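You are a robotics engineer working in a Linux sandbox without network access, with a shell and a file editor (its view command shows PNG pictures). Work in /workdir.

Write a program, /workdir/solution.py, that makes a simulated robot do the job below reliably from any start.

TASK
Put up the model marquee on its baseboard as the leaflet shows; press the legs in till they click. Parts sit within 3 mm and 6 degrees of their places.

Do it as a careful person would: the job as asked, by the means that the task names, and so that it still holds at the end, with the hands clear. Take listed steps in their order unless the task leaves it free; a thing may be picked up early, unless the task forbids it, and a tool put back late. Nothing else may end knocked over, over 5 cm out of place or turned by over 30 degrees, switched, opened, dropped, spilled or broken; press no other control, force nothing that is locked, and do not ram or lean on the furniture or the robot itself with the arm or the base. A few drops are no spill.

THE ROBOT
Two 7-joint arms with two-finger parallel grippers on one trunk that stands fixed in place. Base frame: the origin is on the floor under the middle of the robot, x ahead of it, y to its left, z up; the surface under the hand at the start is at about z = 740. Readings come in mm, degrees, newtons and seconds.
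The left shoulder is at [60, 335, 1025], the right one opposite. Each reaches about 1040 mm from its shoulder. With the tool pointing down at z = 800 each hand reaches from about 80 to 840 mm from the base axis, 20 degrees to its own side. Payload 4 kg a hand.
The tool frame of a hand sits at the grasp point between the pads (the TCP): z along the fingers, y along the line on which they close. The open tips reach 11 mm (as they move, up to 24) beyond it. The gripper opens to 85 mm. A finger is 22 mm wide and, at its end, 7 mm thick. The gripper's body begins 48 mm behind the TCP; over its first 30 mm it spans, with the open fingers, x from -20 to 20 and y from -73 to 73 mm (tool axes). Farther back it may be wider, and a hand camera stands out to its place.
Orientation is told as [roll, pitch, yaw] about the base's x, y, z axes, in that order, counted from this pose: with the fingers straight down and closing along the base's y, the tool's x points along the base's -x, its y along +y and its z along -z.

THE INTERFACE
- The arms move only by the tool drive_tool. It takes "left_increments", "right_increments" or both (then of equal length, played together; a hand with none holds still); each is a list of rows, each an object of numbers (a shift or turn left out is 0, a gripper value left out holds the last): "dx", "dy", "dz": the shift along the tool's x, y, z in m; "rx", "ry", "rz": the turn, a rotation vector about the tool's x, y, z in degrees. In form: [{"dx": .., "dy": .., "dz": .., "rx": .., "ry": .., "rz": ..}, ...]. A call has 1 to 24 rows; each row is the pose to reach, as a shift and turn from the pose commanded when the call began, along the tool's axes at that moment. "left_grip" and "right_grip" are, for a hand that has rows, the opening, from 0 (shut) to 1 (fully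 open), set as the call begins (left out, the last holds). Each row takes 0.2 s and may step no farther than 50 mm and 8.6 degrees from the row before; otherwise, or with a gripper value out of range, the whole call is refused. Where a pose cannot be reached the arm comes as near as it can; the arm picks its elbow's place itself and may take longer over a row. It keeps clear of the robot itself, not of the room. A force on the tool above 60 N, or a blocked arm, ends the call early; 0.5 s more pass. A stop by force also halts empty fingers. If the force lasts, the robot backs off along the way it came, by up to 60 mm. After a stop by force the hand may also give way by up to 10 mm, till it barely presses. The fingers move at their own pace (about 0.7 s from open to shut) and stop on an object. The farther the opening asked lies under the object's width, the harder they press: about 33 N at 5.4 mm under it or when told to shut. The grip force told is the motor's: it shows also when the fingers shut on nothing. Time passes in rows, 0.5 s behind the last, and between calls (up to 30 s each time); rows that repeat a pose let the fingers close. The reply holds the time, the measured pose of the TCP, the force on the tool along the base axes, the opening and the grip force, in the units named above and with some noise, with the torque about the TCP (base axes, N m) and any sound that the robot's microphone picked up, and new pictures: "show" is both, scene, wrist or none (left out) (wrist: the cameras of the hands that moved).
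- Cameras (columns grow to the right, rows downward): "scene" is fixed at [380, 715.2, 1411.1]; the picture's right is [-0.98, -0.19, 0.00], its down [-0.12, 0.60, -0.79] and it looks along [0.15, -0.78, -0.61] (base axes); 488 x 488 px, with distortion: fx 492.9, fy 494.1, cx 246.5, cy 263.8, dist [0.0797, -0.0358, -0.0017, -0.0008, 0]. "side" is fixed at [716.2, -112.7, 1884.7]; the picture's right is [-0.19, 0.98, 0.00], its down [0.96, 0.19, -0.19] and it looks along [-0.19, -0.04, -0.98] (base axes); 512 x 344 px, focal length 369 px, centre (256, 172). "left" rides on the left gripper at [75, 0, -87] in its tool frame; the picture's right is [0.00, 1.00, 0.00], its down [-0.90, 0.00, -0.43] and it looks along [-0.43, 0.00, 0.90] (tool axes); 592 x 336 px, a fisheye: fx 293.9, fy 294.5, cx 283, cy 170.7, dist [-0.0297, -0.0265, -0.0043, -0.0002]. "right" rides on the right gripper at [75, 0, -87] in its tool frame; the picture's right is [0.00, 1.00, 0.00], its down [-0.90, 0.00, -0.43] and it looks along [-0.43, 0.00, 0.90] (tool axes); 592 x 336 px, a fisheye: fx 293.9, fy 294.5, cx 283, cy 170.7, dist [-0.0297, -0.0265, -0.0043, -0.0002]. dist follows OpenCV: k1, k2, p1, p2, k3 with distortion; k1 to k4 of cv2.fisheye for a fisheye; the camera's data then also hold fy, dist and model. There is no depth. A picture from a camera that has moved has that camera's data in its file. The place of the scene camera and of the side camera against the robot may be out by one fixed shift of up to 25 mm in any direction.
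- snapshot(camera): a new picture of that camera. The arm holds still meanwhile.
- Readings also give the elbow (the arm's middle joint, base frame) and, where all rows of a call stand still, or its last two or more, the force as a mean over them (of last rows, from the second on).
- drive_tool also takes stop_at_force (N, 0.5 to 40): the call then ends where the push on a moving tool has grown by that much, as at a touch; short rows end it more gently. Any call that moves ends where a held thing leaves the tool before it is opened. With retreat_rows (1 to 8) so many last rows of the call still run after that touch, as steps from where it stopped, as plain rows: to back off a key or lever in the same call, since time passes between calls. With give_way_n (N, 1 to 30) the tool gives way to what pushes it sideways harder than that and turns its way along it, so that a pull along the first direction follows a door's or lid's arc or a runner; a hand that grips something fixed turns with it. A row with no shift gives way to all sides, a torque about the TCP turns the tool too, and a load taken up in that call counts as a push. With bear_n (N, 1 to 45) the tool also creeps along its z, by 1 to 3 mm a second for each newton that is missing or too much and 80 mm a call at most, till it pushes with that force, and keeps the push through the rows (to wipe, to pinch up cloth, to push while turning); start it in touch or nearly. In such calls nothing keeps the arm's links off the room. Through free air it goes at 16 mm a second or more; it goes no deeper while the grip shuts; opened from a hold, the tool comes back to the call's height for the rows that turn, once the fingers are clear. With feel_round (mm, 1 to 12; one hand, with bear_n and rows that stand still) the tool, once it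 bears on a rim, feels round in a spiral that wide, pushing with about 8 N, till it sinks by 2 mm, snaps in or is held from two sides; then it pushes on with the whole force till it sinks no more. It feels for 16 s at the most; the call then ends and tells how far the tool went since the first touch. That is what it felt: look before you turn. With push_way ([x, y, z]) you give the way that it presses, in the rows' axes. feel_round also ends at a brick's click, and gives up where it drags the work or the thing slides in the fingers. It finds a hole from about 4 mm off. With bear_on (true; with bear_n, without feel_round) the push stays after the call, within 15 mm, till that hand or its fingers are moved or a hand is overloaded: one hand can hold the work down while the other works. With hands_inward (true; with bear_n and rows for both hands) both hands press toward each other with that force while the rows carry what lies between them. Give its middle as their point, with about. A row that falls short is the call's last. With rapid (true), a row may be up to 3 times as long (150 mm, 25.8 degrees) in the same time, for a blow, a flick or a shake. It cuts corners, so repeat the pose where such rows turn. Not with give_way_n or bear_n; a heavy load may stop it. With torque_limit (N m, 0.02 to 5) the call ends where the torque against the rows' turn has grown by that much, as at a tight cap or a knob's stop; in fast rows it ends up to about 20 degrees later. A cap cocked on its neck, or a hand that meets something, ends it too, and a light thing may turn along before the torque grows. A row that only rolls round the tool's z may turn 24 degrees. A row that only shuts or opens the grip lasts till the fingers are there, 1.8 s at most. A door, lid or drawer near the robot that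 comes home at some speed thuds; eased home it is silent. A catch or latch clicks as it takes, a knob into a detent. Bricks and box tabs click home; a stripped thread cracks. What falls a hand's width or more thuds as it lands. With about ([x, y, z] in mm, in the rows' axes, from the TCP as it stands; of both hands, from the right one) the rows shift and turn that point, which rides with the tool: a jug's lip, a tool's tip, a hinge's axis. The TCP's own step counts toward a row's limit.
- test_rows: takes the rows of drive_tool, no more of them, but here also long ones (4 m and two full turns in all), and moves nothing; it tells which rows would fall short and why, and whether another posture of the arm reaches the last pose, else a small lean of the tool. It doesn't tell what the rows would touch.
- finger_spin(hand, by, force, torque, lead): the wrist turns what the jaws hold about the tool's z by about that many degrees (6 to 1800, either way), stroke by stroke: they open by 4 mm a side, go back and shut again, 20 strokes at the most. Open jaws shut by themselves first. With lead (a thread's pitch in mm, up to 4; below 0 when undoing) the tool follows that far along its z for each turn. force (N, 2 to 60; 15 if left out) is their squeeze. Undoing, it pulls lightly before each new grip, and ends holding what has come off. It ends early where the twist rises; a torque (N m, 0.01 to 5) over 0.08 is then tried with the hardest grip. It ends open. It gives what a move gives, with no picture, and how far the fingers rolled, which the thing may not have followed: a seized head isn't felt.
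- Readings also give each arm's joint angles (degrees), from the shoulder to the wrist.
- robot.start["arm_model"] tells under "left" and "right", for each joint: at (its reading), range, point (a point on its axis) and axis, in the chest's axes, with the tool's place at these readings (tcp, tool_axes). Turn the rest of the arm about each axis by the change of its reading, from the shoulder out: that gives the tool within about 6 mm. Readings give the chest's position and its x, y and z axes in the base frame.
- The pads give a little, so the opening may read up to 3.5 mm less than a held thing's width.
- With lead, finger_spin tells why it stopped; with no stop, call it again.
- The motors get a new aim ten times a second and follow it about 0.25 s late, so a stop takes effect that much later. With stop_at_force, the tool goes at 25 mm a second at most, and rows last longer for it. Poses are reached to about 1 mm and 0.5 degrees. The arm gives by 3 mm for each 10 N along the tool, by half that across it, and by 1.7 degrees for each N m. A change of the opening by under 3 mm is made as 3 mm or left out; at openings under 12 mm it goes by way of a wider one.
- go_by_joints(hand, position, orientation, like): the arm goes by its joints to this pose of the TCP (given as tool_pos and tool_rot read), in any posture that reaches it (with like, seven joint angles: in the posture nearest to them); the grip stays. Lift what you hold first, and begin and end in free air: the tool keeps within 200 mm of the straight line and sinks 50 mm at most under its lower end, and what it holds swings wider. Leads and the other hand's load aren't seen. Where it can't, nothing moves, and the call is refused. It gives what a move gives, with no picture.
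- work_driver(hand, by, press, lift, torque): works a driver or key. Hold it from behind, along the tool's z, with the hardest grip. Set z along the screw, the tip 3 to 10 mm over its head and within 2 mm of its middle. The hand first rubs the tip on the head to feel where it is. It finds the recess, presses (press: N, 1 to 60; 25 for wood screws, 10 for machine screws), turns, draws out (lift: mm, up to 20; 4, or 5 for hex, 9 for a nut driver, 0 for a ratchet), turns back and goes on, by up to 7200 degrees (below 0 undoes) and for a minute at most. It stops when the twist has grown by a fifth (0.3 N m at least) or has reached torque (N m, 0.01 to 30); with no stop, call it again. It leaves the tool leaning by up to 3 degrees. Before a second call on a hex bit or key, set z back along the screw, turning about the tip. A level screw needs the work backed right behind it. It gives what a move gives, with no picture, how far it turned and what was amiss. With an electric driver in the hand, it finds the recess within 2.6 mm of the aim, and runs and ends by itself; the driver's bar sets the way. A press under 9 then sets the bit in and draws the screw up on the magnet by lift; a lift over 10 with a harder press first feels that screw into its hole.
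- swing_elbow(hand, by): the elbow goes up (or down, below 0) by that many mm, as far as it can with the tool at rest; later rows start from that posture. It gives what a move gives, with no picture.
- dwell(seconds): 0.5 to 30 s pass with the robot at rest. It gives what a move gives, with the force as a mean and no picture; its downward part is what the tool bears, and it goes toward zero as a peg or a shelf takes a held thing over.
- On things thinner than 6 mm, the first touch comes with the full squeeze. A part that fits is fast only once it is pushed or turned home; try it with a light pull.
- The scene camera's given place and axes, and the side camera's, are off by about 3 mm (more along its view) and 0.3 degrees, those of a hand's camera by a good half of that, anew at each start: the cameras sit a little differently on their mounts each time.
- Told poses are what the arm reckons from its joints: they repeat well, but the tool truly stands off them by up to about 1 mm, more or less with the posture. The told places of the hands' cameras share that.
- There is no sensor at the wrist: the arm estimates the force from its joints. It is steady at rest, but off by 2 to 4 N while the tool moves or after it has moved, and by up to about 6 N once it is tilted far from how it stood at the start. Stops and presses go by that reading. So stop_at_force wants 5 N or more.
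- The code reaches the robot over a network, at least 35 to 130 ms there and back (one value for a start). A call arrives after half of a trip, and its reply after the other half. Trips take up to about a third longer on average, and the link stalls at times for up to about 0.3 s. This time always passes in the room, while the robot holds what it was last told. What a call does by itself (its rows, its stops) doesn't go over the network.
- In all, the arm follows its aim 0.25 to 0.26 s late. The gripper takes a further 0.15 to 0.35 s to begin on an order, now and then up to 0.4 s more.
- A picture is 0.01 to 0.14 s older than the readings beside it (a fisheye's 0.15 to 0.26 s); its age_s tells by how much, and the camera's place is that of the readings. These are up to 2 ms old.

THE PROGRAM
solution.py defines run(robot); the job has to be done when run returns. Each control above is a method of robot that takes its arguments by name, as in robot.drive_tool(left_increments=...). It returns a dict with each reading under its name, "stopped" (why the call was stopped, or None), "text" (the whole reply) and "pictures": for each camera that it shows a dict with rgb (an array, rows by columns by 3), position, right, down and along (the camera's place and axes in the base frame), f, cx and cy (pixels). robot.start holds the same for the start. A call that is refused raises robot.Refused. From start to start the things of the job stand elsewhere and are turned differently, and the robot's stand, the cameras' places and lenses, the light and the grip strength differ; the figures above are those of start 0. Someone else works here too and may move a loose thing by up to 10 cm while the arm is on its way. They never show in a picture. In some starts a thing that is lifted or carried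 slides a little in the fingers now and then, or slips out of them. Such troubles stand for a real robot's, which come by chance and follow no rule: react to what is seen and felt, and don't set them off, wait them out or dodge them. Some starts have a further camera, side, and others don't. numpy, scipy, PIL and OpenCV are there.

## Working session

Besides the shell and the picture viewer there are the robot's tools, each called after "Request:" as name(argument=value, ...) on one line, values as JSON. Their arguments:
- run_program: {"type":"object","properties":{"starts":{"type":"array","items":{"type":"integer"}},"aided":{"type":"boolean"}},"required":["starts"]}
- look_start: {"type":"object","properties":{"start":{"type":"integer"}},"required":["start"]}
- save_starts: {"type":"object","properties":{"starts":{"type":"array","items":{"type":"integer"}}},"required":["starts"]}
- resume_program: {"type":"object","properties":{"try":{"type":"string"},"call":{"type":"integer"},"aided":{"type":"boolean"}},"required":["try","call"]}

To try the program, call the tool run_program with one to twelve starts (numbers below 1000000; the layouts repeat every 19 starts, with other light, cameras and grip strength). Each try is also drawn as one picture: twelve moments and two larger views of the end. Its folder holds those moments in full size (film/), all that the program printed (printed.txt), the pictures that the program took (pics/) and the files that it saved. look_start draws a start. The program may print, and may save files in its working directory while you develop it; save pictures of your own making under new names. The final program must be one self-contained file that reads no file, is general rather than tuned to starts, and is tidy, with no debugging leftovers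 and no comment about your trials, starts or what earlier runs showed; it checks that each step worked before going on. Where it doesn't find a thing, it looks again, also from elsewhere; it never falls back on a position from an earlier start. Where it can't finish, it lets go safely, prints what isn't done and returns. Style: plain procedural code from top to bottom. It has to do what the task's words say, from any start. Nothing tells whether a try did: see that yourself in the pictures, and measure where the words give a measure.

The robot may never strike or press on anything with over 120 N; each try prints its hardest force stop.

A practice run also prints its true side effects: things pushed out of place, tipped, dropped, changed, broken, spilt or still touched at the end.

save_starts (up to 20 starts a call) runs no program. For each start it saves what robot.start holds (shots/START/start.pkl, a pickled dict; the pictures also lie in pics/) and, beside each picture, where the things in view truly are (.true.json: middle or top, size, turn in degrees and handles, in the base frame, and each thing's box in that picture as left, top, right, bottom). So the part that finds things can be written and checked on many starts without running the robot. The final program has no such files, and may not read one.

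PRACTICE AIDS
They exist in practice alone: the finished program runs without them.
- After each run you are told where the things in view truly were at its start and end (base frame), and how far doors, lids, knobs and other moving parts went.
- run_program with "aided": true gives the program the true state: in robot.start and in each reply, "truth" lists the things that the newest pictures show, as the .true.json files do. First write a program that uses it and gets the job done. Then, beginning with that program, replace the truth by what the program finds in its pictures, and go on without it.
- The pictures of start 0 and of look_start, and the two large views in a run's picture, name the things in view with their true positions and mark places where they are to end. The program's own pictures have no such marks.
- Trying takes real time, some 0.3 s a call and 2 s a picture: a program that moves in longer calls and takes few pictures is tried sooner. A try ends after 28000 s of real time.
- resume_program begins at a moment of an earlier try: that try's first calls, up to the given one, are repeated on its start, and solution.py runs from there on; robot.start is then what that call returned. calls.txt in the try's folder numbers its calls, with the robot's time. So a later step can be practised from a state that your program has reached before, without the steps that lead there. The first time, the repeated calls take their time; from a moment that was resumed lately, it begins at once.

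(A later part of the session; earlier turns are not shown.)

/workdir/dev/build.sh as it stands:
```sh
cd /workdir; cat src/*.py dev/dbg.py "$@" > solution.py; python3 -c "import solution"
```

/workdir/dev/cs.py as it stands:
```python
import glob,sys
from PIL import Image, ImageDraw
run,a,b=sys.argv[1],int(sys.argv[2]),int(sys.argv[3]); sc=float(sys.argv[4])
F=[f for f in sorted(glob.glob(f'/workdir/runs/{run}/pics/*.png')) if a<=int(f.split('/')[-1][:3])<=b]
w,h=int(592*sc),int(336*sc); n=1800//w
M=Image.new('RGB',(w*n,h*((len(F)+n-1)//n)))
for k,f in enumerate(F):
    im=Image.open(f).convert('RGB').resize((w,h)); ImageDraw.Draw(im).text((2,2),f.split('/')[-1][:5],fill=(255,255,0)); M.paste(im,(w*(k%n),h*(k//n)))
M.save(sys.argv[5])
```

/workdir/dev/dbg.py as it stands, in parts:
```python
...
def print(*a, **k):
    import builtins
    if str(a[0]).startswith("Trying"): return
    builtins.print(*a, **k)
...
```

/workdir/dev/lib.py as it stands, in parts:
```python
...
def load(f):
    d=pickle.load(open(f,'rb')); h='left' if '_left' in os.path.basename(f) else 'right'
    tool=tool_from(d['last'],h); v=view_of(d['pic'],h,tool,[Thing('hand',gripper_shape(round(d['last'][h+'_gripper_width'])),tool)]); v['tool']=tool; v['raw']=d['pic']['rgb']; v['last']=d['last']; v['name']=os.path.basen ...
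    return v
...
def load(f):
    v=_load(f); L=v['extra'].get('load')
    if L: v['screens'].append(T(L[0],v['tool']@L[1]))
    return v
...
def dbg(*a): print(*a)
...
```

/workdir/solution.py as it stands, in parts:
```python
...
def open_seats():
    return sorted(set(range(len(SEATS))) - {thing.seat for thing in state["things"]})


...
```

View /workdir/tmp/m.png

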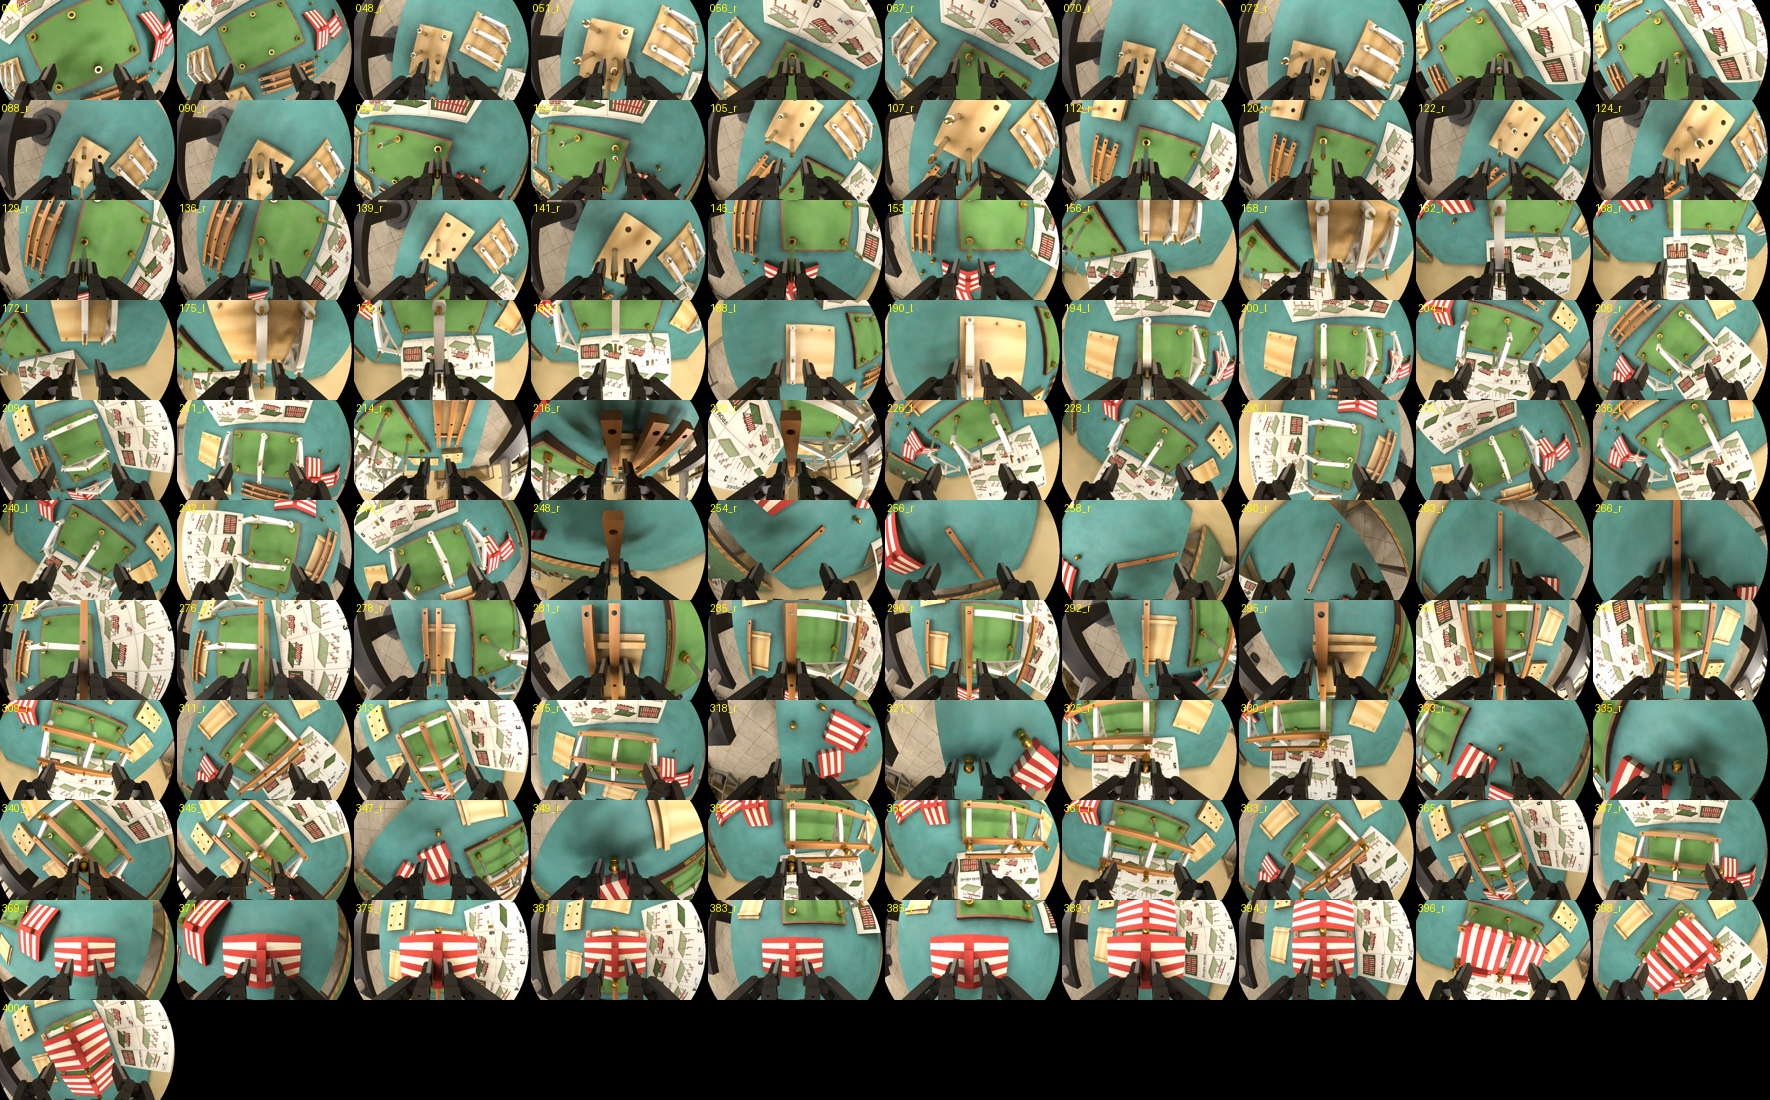

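View /workdir/tmp/m2.png

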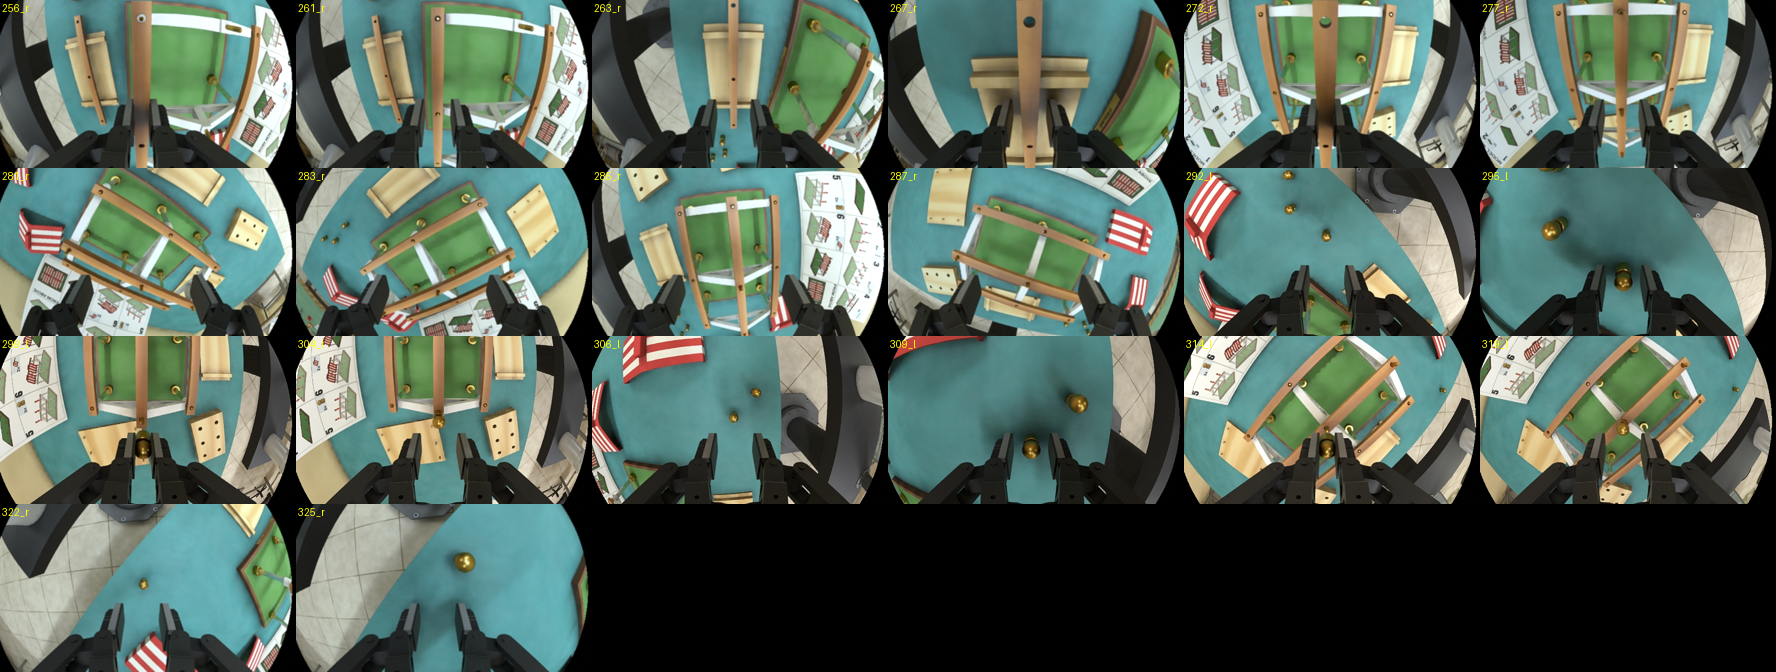

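View /workdir/tmp/m3.png

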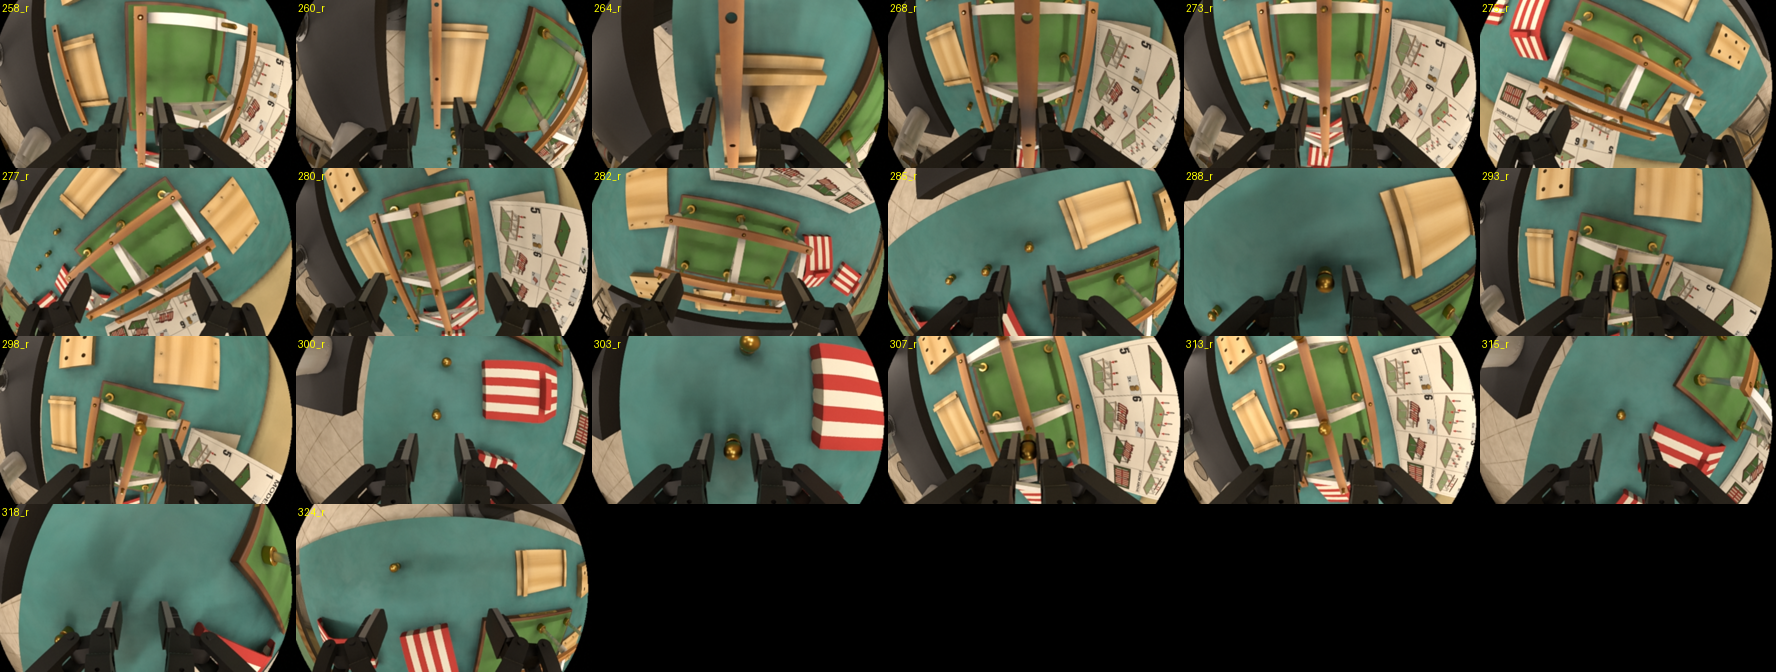

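```bash
cd /workdir; grep "=====" runs/021_start118/dbg.txt; cat runs/023_start1011/pics/{214,220,271}_right.json | tr -d ' \n' | cut -c1-1200; echo; python3 dev/cs.py 023_start1011 214 220 1 tmp/m.png; cat dev/p1.py; grep -h "=====" runs/02[12]_*/dbg.txt | awk '{print $4, $7}' | sort | uniq -c
```

```text
[34] ===== 0 leg right direct 20 [ 3.42  0.   91.4 ] 27 0.6 241
[50] ===== 1 leg right direct 20 [ 3.42  0.   91.4 ] 27 0.6 279
[65] ===== 2 leg right direct 10 [ 1.74  0.   91.85] 27 0.2 302
[81] ===== 3 leg right direct 0 [ 0.  0. 92.] 27 0.0 330
[96] ===== 4 leg right direct 0 [ 0.  0. 92.] 27 0.0 352
[111] ===== 5 leg right direct 0 [ 0.  0. 92.] 27 0.0 373
[126] ===== 6 truss right direct 30 [-6.75  0.   63.69] 29 1.7 600
[139] ===== 7 truss left direct 30 [-6.75  0.   63.69] 29 1.7 634
[155] ===== 8 truss left direct 20 [ 3.42  0.   61.4 ] 29 0.6 664
[181] ===== 9 rail right direct 40 [-47.37   0.    26.23] 23 5.6 908
[194] ===== 10 rail right direct 0 [-40.   0.  22.] 23 1.1 959
[209] ===== 11 rail right direct 10 [-41.74   0.    14.85] 30 0.2 1019
[219] ===== 11 rail right direct 10 [-41.74   0.    14.85] 30 0.2 1070
[243] ===== 12 finial right direct 20 [ 3.42  0.   32.1 ] 32 0.6 1158
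[256] ===== 13 finial right direct 10 [ 1.74  0.   32.55] 32 0.2 1207
[270] ===== 14 finial right direct 10 [ 1.74  0.   32.55] 32 0.2 1245
[292] ===== 15 bay right direct 20 [ 5.81  0.   90.97] 31 1.2 1313
[305] ===== 16 bay right direct 20 [ 5.81  0.   90.97] 31 1.2 1351
{"position":[462.8,-331.4,908.9],"right":[-0.971,0.2388,-0.0016],"down":[0.0971,0.4008,0.911],"along":[0.2182,0.8845,-0.4123],"f":293.9,"cx":283.0,"cy":170.7,"fy":294.5,"dist":[-0.0297,-0.0265,-0.0043,-0.0002],"model":"fisheye","age_s":0.229}{"position":[747.6,-309.7,967.6],"right":[-0.9991,0.0425,-0.0017],"down":[0.016,0.4132,0.9105],"along":[0.0394,0.9097,-0.4135],"f":293.9,"cx":283.0,"cy":170.7,"fy":294.5,"dist":[-0.0297,-0.0265,-0.0043,-0.0002],"model":"fisheye","age_s":0.24}{"position":[753.4,-169.8,1063.6],"right":[0.9994,-0.0366,-0.0021],"down":[-0.0366,-0.9962,-0.0785],"along":[0.0007,0.0785,-0.9969],"f":293.9,"cx":283.0,"cy":170.7,"fy":294.5,"dist":[-0.0297,-0.0265,-0.0043,-0.0002],"model":"fisheye","age_s":0.229}

# offline planner check on the true layouts
from lib import *
def setup(s):
    TT=truth(s); state['things']=[]; state['load']=dict.fromkeys(HANDS); rd={}
    for h in HANDS:
        t=hand_pose(h,430,SIDE[h]*560,1050,135)
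        rd.update({h+'_tool_pos':t[:3,3],h+'_tool_rot':[0,0,SIDE[h]*135],h+'_gripper_width':85,h+'_joint angles':posture_for(h,t)})
    state['readings']=rd
    b=TT['board'][0]
    if b[0,1]<0: b=b@turn('z',180)
    board=T('board',b); state['things']+=[board,T('leaflet',upright(b[0,3]+160,b[1,3],740,-90))]
    for k in CONTENTS:
        r=T(k,TT[k][0]); state['things'].append(r)
        state['things']+=[Thing(CONTENTS[k][0],SHAPES[CONTENTS[k][0]],r.pose@shift(*p),r) for p in CONTENTS[k][1]]
    for k in('bay','finial'): state['things']+=[T(k,p) for p in TT[k]]
    return board
if __name__=='__main__':
  for s in range(19)[int(sys.argv[1])::2]:
    board=setup(s); out=[]; t0=time.time()
    for seat,(kind,place) in enumerate(SEATS):
        parts=[p for p in things_of(kind) if p.seat is None]
        parts.sort(key=lambda part: gap_between(part.pose, board.pose)[0])
        if not parts: out.append('none'); continue
        plan=plan_for(parts,[board.pose@place],'building')
        if plan:
            hand,part,grasp,st,en=plan
            out.append(f"{kind[0]}{hand[0].upper()}{np.degrees(np.arcsin(grasp.pose[2,0])):.0f}/{grasp.cost-(np.degrees(np.arcsin(grasp.pose[2,0]))/25)**2:.1f}")
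            state['readings'][hand+'_tool_pos']=[500,0,1000]; state['readings'][OTHER[hand]+'_tool_pos']=parking_of(OTHER[hand])[:3,3]
        else: out.append(kind+'FAIL'); part=parts[0]
        part.pose,part.on,part.seat=board.pose@place,board,seat
    print(s,round(time.time()-t0),' '.join(out),flush=True)
     24 bay 0
     11 bay 10
     12 bay 20
      4 bay 30
      1 bay 40
     25 finial 0
     39 finial 10
      8 finial 20
      1 finial 30
      1 finial 50
      1 finial 8
     73 leg 0
     57 leg 10
     15 leg 20
     43 rail 0
     24 rail 10
      4 rail 20
      4 rail 40
     28 truss 0
     15 truss 10
     18 truss 20
     10 truss 30
      1 truss 40
```

View /workdir/tmp/m.png

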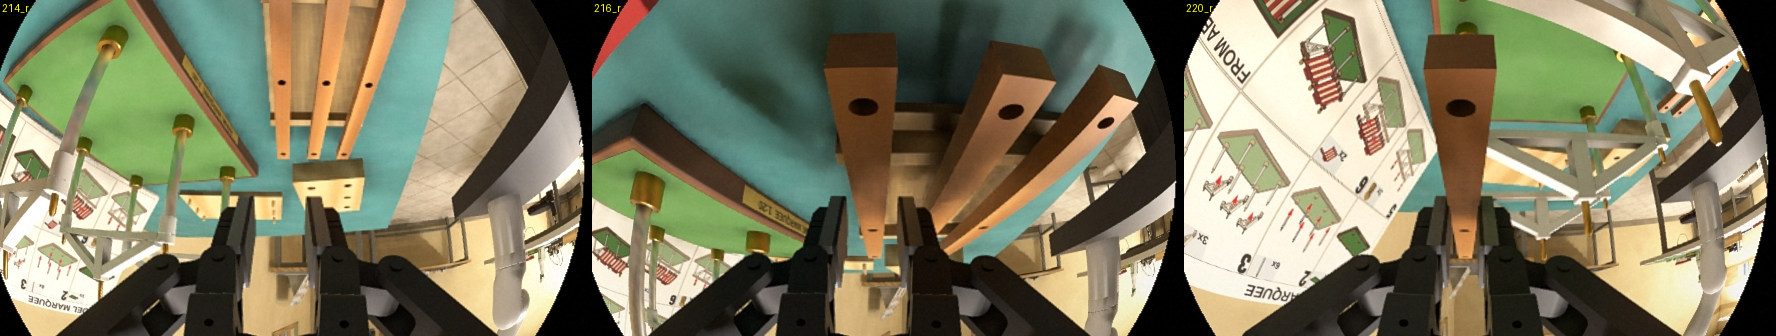

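```bash
cd /workdir/dev; cat > r11.py <<'EOF'
from lib import *
R=[]
for run in sorted(glob.glob('/workdir/runs/02[12]_*')):
    for l in open(run+'/dbg.txt'):
        w=l.split()
        if w[1]=='=====': head=' '.join(w[2:7])
        if w[1]=='locate':
            n=int(w[0][1:-1]); f=glob.glob(run+f'/s{n:04d}_*')[0]; d=pickle.load(open(f,'rb'))
            k=4 if w[3]=='rack' else 3
            R.append((round(-d['pic']['along'][2],2),run[-8:],int(run.split('start')[1])%19,head,os.path.basename(f)[:20],w[2],float(w[k]),float(w[k+1]),l.split('[')[-1].strip()))
for r in sorted(R)[:42]: print(*r)
print()
for r in sorted([r for r in R if r[5]=='board'],key=lambda r:r[6])[:10]: print(*r)
print()
for r in sorted([r for r in R if r[5]=='board'],key=lambda r:r[7])[:5]: print(*r)
EOF
python3 r11.py
```

```text
0.26 start202 12 12 finial right direct 50 s0285_right_insert-b board 0.48 0.75 -0.36 -0.33 -0.74 -0.16  0.07 -0.02]
0.26 start202 12 12 finial right direct 50 s0290_right_build_in board 0.49 0.75 -0.27  0.38 -0.05  0.   -0.02 -0.04]
0.41 start103 8 9 rail left direct 40 s0201_left_grip-pick rail 0.53 0.84 -0.79 -1.26 -0.87  0.03  0.16 -0.13]
0.41 start103 8 9 rail left direct 40 s0207_left_insert-bu board 0.44 0.63 0.2  -0.32 -0.41  0.06  0.25 -0.21]
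0.41 start103 8 9 rail left direct 40 s0212_left_build_in- board 0.46 0.61 -0.46 -0.05  0.08  0.01  0.09 -0.02]
0.41 start118 4 9 rail right direct 40 s0183_right_grip-pic rail 0.43 0.87 -0.95 -1.68  0.75 -0.04  0.01  0.33]
0.41 start118 4 9 rail right direct 40 s0189_right_insert-b board 0.37 0.43 0.71 -0.62 -0.17 -0.07 -0.28  0.06]
0.41 start118 4 9 rail right direct 40 s0194_right_build_in board 0.4 0.42 0.62  0.03  0.45 -0.04 -0.06 -0.01]
0.41 start202 12 6 truss right direct 40 s0133_right_insert-b board 0.58 0.55 -0.17 -0.75 -0.03 -0.03 -0.17 -0.02]
0.41 start202 12 6 truss right direct 40 s0138_right_build_in board 0.57 0.55 0.03 -0.2  -0.36 -0.08 -0.07 -0.04]
0.42 start190 0 9 rail right direct 40 s0177_right_grip-pic rail 0.47 0.87 0.77  0.28  0.12  0.02 -0.03  0.09]
0.42 start190 0 9 rail right direct 40 s0183_right_insert-b board 0.38 0.59 1.03  0.9   0.05  0.2  -0.23  0.12]
0.42 start190 0 9 rail right direct 40 s0188_right_build_in board 0.4 0.6 0.    0.51 -0.01 -0.02 -0.05 -0.06]
0.42 start202 12 6 truss right direct 40 s0127_right_grip-pic truss 0.59 0.79 0.08  0.22 -0.    0.17  0.07 -0.08]
0.42 start209 0 9 rail right direct 40 s0185_right_grip-pic rail 0.68 0.87 0.31 -0.58 -0.47 -0.08 -0.19  0.25]
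0.42 start209 0 9 rail right direct 40 s0191_right_insert-b board 0.48 0.56 1.01 -0.03 -0.05 -0.18 -0.12  0.1 ]
0.42 start209 0 9 rail right direct 40 s0196_right_build_in board 0.48 0.6 -0.01 -0.06  0.11 -0.01  0.01 -0.05]
0.53 start190 0 6 truss left direct 30 s0139_left_build_in- board 0.54 0.58 -0.41  0.06 -0.03 -0.01 -0.02  0.01]
0.56 start103 8 6 truss right direct 30 s0150_right_grip-pic truss 0.48 0.86 -0.33 -0.68  0.07 -0.08  0.01  0.06]
0.56 start103 8 6 truss right direct 30 s0156_right_insert-b board 0.5 0.6 -0.35 -0.27  0.6  -0.16  0.07  0.12]
0.56 start110 15 13 finial left direct 30 s0358_left_insert-bu board 0.48 0.76 -0.03  0.26 -0.8  -0.06 -0.32  0.04]
0.56 start209 0 6 truss left direct 30 s0141_left_insert-bu board 0.54 0.62 -0.62 -0.48  0.69 -0.17  0.07  0.23]
0.57 start103 8 6 truss right direct 30 s0161_right_build_in board 0.5 0.6 0.28 -0.09  0.29 -0.04 -0.    0.12]
0.57 start110 15 13 finial left direct 30 s0363_left_build_in- board 0.48 0.75 -0.27 -0.1  -0.21  0.01 -0.01  0.03]
0.57 start118 4 6 truss right direct 30 s0128_right_grip-pic truss 0.43 0.81 0.62  1.31 -0.91  0.08  0.09  0.02]
0.57 start118 4 6 truss right direct 30 s0134_right_insert-b board 0.44 0.59 0.58 -1.43 -0.01 -0.12 -0.03  0.49]
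0.57 start118 4 6 truss right direct 30 s0139_right_build_in board 0.43 0.59 0.12  0.62 -0.42 -0.1  -0.04 -0.44]
0.57 start118 4 7 truss left direct 30 s0143_left_grip-pick truss 0.57 0.84 1.4   0.58  0.91 -0.01 -0.03  0.04]
0.57 start118 4 7 truss left direct 30 s0150_left_insert-bu board 0.5 0.65 0.04 2.41 0.99 0.24 0.1  0.03]
0.57 start118 4 7 truss left direct 30 s0155_left_build_in- board 0.51 0.63 0.42 -0.16 -0.14 -0.01 -0.    0.03]
0.57 start124 10 6 truss right direct 30 s0135_right_grip-pic truss 0.54 0.84 0.32  2.01  0.38  0.03 -0.04 -0.1 ]
0.57 start124 10 6 truss right direct 30 s0142_right_insert-b board 0.56 0.59 1.23 -1.25 -0.75 -0.22 -0.22  0.08]
0.57 start124 10 6 truss right direct 30 s0147_right_build_in board 0.57 0.6 -0.2  -0.04  0.06 -0.13 -0.11 -0.  ]
0.57 start142 9 6 truss right direct 30 s0127_right_grip-pic truss 0.6 0.84 0.93 -0.04  0.04 -0.1  -0.11 -0.06]
0.57 start142 9 6 truss right direct 30 s0133_right_insert-b board 0.58 0.6 -0.27 -0.5   0.03 -0.11 -0.09  0.13]
0.57 start142 9 6 truss right direct 30 s0138_right_build_in board 0.59 0.59 0.07 -0.33  0.2  -0.12 -0.05 -0.07]
0.57 start142 9 7 truss right direct 30 s0140_right_grip-pic truss 0.61 0.83 0.01  0.04  0.03 -0.07 -0.05 -0.09]
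0.57 start142 9 7 truss right direct 30 s0146_right_insert-b board 0.54 0.62 0.09  0.49 -0.21  0.19  0.14  0.04]
0.57 start142 9 7 truss right direct 30 s0151_right_build_in board 0.56 0.59 0.12  0.23 -0.08  0.05 -0.03  0.03]
0.57 start190 0 6 truss left direct 30 s0128_left_grip-pick truss 0.54 0.85 -0.84  0.44  0.03  0.14 -0.06 -0.05]
0.57 start190 0 6 truss left direct 30 s0134_left_insert-bu board 0.52 0.6 0.6  -1.08  0.43 -0.11 -0.1   0.17]
0.57 start200 10 6 truss right direct 30 s0128_right_grip-pic truss 0.52 0.85 0.09  0.28 -0.04  0.02 -0.04 -0.13]

0.96 start118 4 14 finial right direct 10 s0279_right_insert-b board 0.35 0.7 -0.82 -0.38  0.41  0.02  0.12  0.18]
0.96 start118 4 14 finial right direct 10 s0284_right_build_in board 0.35 0.73 0.02  0.31  0.17  0.02  0.07 -0.04]
0.96 start110 15 14 finial right direct 10 s0372_right_insert-b board 0.37 0.89 0.18 -0.5   1.4  -0.11  0.16 -0.  ]
0.41 start118 4 9 rail right direct 40 s0189_right_insert-b board 0.37 0.43 0.71 -0.62 -0.17 -0.07 -0.28  0.06]
1.0 start118 4 12 finial right direct 20 s0251_right_insert-b board 0.37 0.63 -0.3  -0.25  0.29 -0.12  0.05 -0.04]
0.42 start190 0 9 rail right direct 40 s0183_right_insert-b board 0.38 0.59 1.03  0.9   0.05  0.2  -0.23  0.12]
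0.96 start190 0 14 finial right direct 10 s0263_right_insert-b board 0.38 0.83 0.45 -0.38  0.1  -0.01 -0.07  0.04]
0.96 _start53 15 12 finial right direct 10 s0236_right_insert-b board 0.38 0.68 0.38  0.04  0.22  0.    0.01 -0.12]
0.96 start200 10 13 finial right direct 10 s0257_right_insert-b board 0.38 0.9 0.84 -0.84  0.03 -0.1   0.11 -0.1 ]
1.0 start103 8 12 finial right direct 20 s0261_right_insert-b board 0.39 0.7 -0.03 -0.14  0.3   0.02  0.01 -0.07]

1.0 start210 1 15 bay right direct 20 s0293_right_insert-b board 0.57 0.4 0.04  0.01 -0.15  0.08  0.22 -0.04]
1.0 start111 16 15 bay right direct 20 s0305_right_insert-b board 0.52 0.41 -0.14  0.45 -0.11  0.    0.12 -0.17]
1.0 start206 16 15 bay right direct 20 s0287_right_insert-b board 0.56 0.41 -0.36  0.05  0.25 -0.02  0.25  0.11]
0.41 start118 4 9 rail right direct 40 s0194_right_build_in board 0.4 0.42 0.62  0.03  0.45 -0.04 -0.06 -0.01]
0.99 start118 4 15 bay right direct 20 s0300_right_insert-b board 0.52 0.42 -0.29  0.21  0.03 -0.    0.07 -0.01]
```

```bash
cd /workdir; bash dev/build.sh; cp solution.py tmp/dev1.py; sed -n 185,200p runs/023_start1011/calls.txt; cat >> solution.py <<'EOF'
_locate = locate
def locate(thing, view):
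    try:
        _locate(thing, view)
    except Trouble:
        if thing.kind == "board": raise SystemExit("board lost")
        raise
    if thing.kind == "board" and 9 not in open_seats(): raise SystemExit("passed")
EOF
```

```text
185 470.1 s drive_tool
186 473.7 s drive_tool
187 473.8 s snapshot
188 478.6 s drive_tool
189 482.8 s drive_tool
190 487.0 s drive_tool
191 490.4 s drive_tool
192 490.5 s snapshot
193 494.0 s drive_tool
194 494.1 s snapshot
195 497.9 s drive_tool
196 497.9 s snapshot
197 501.3 s drive_tool
198 501.4 s snapshot
199 516.4 s drive_tool
200 520.3 s drive_tool
```

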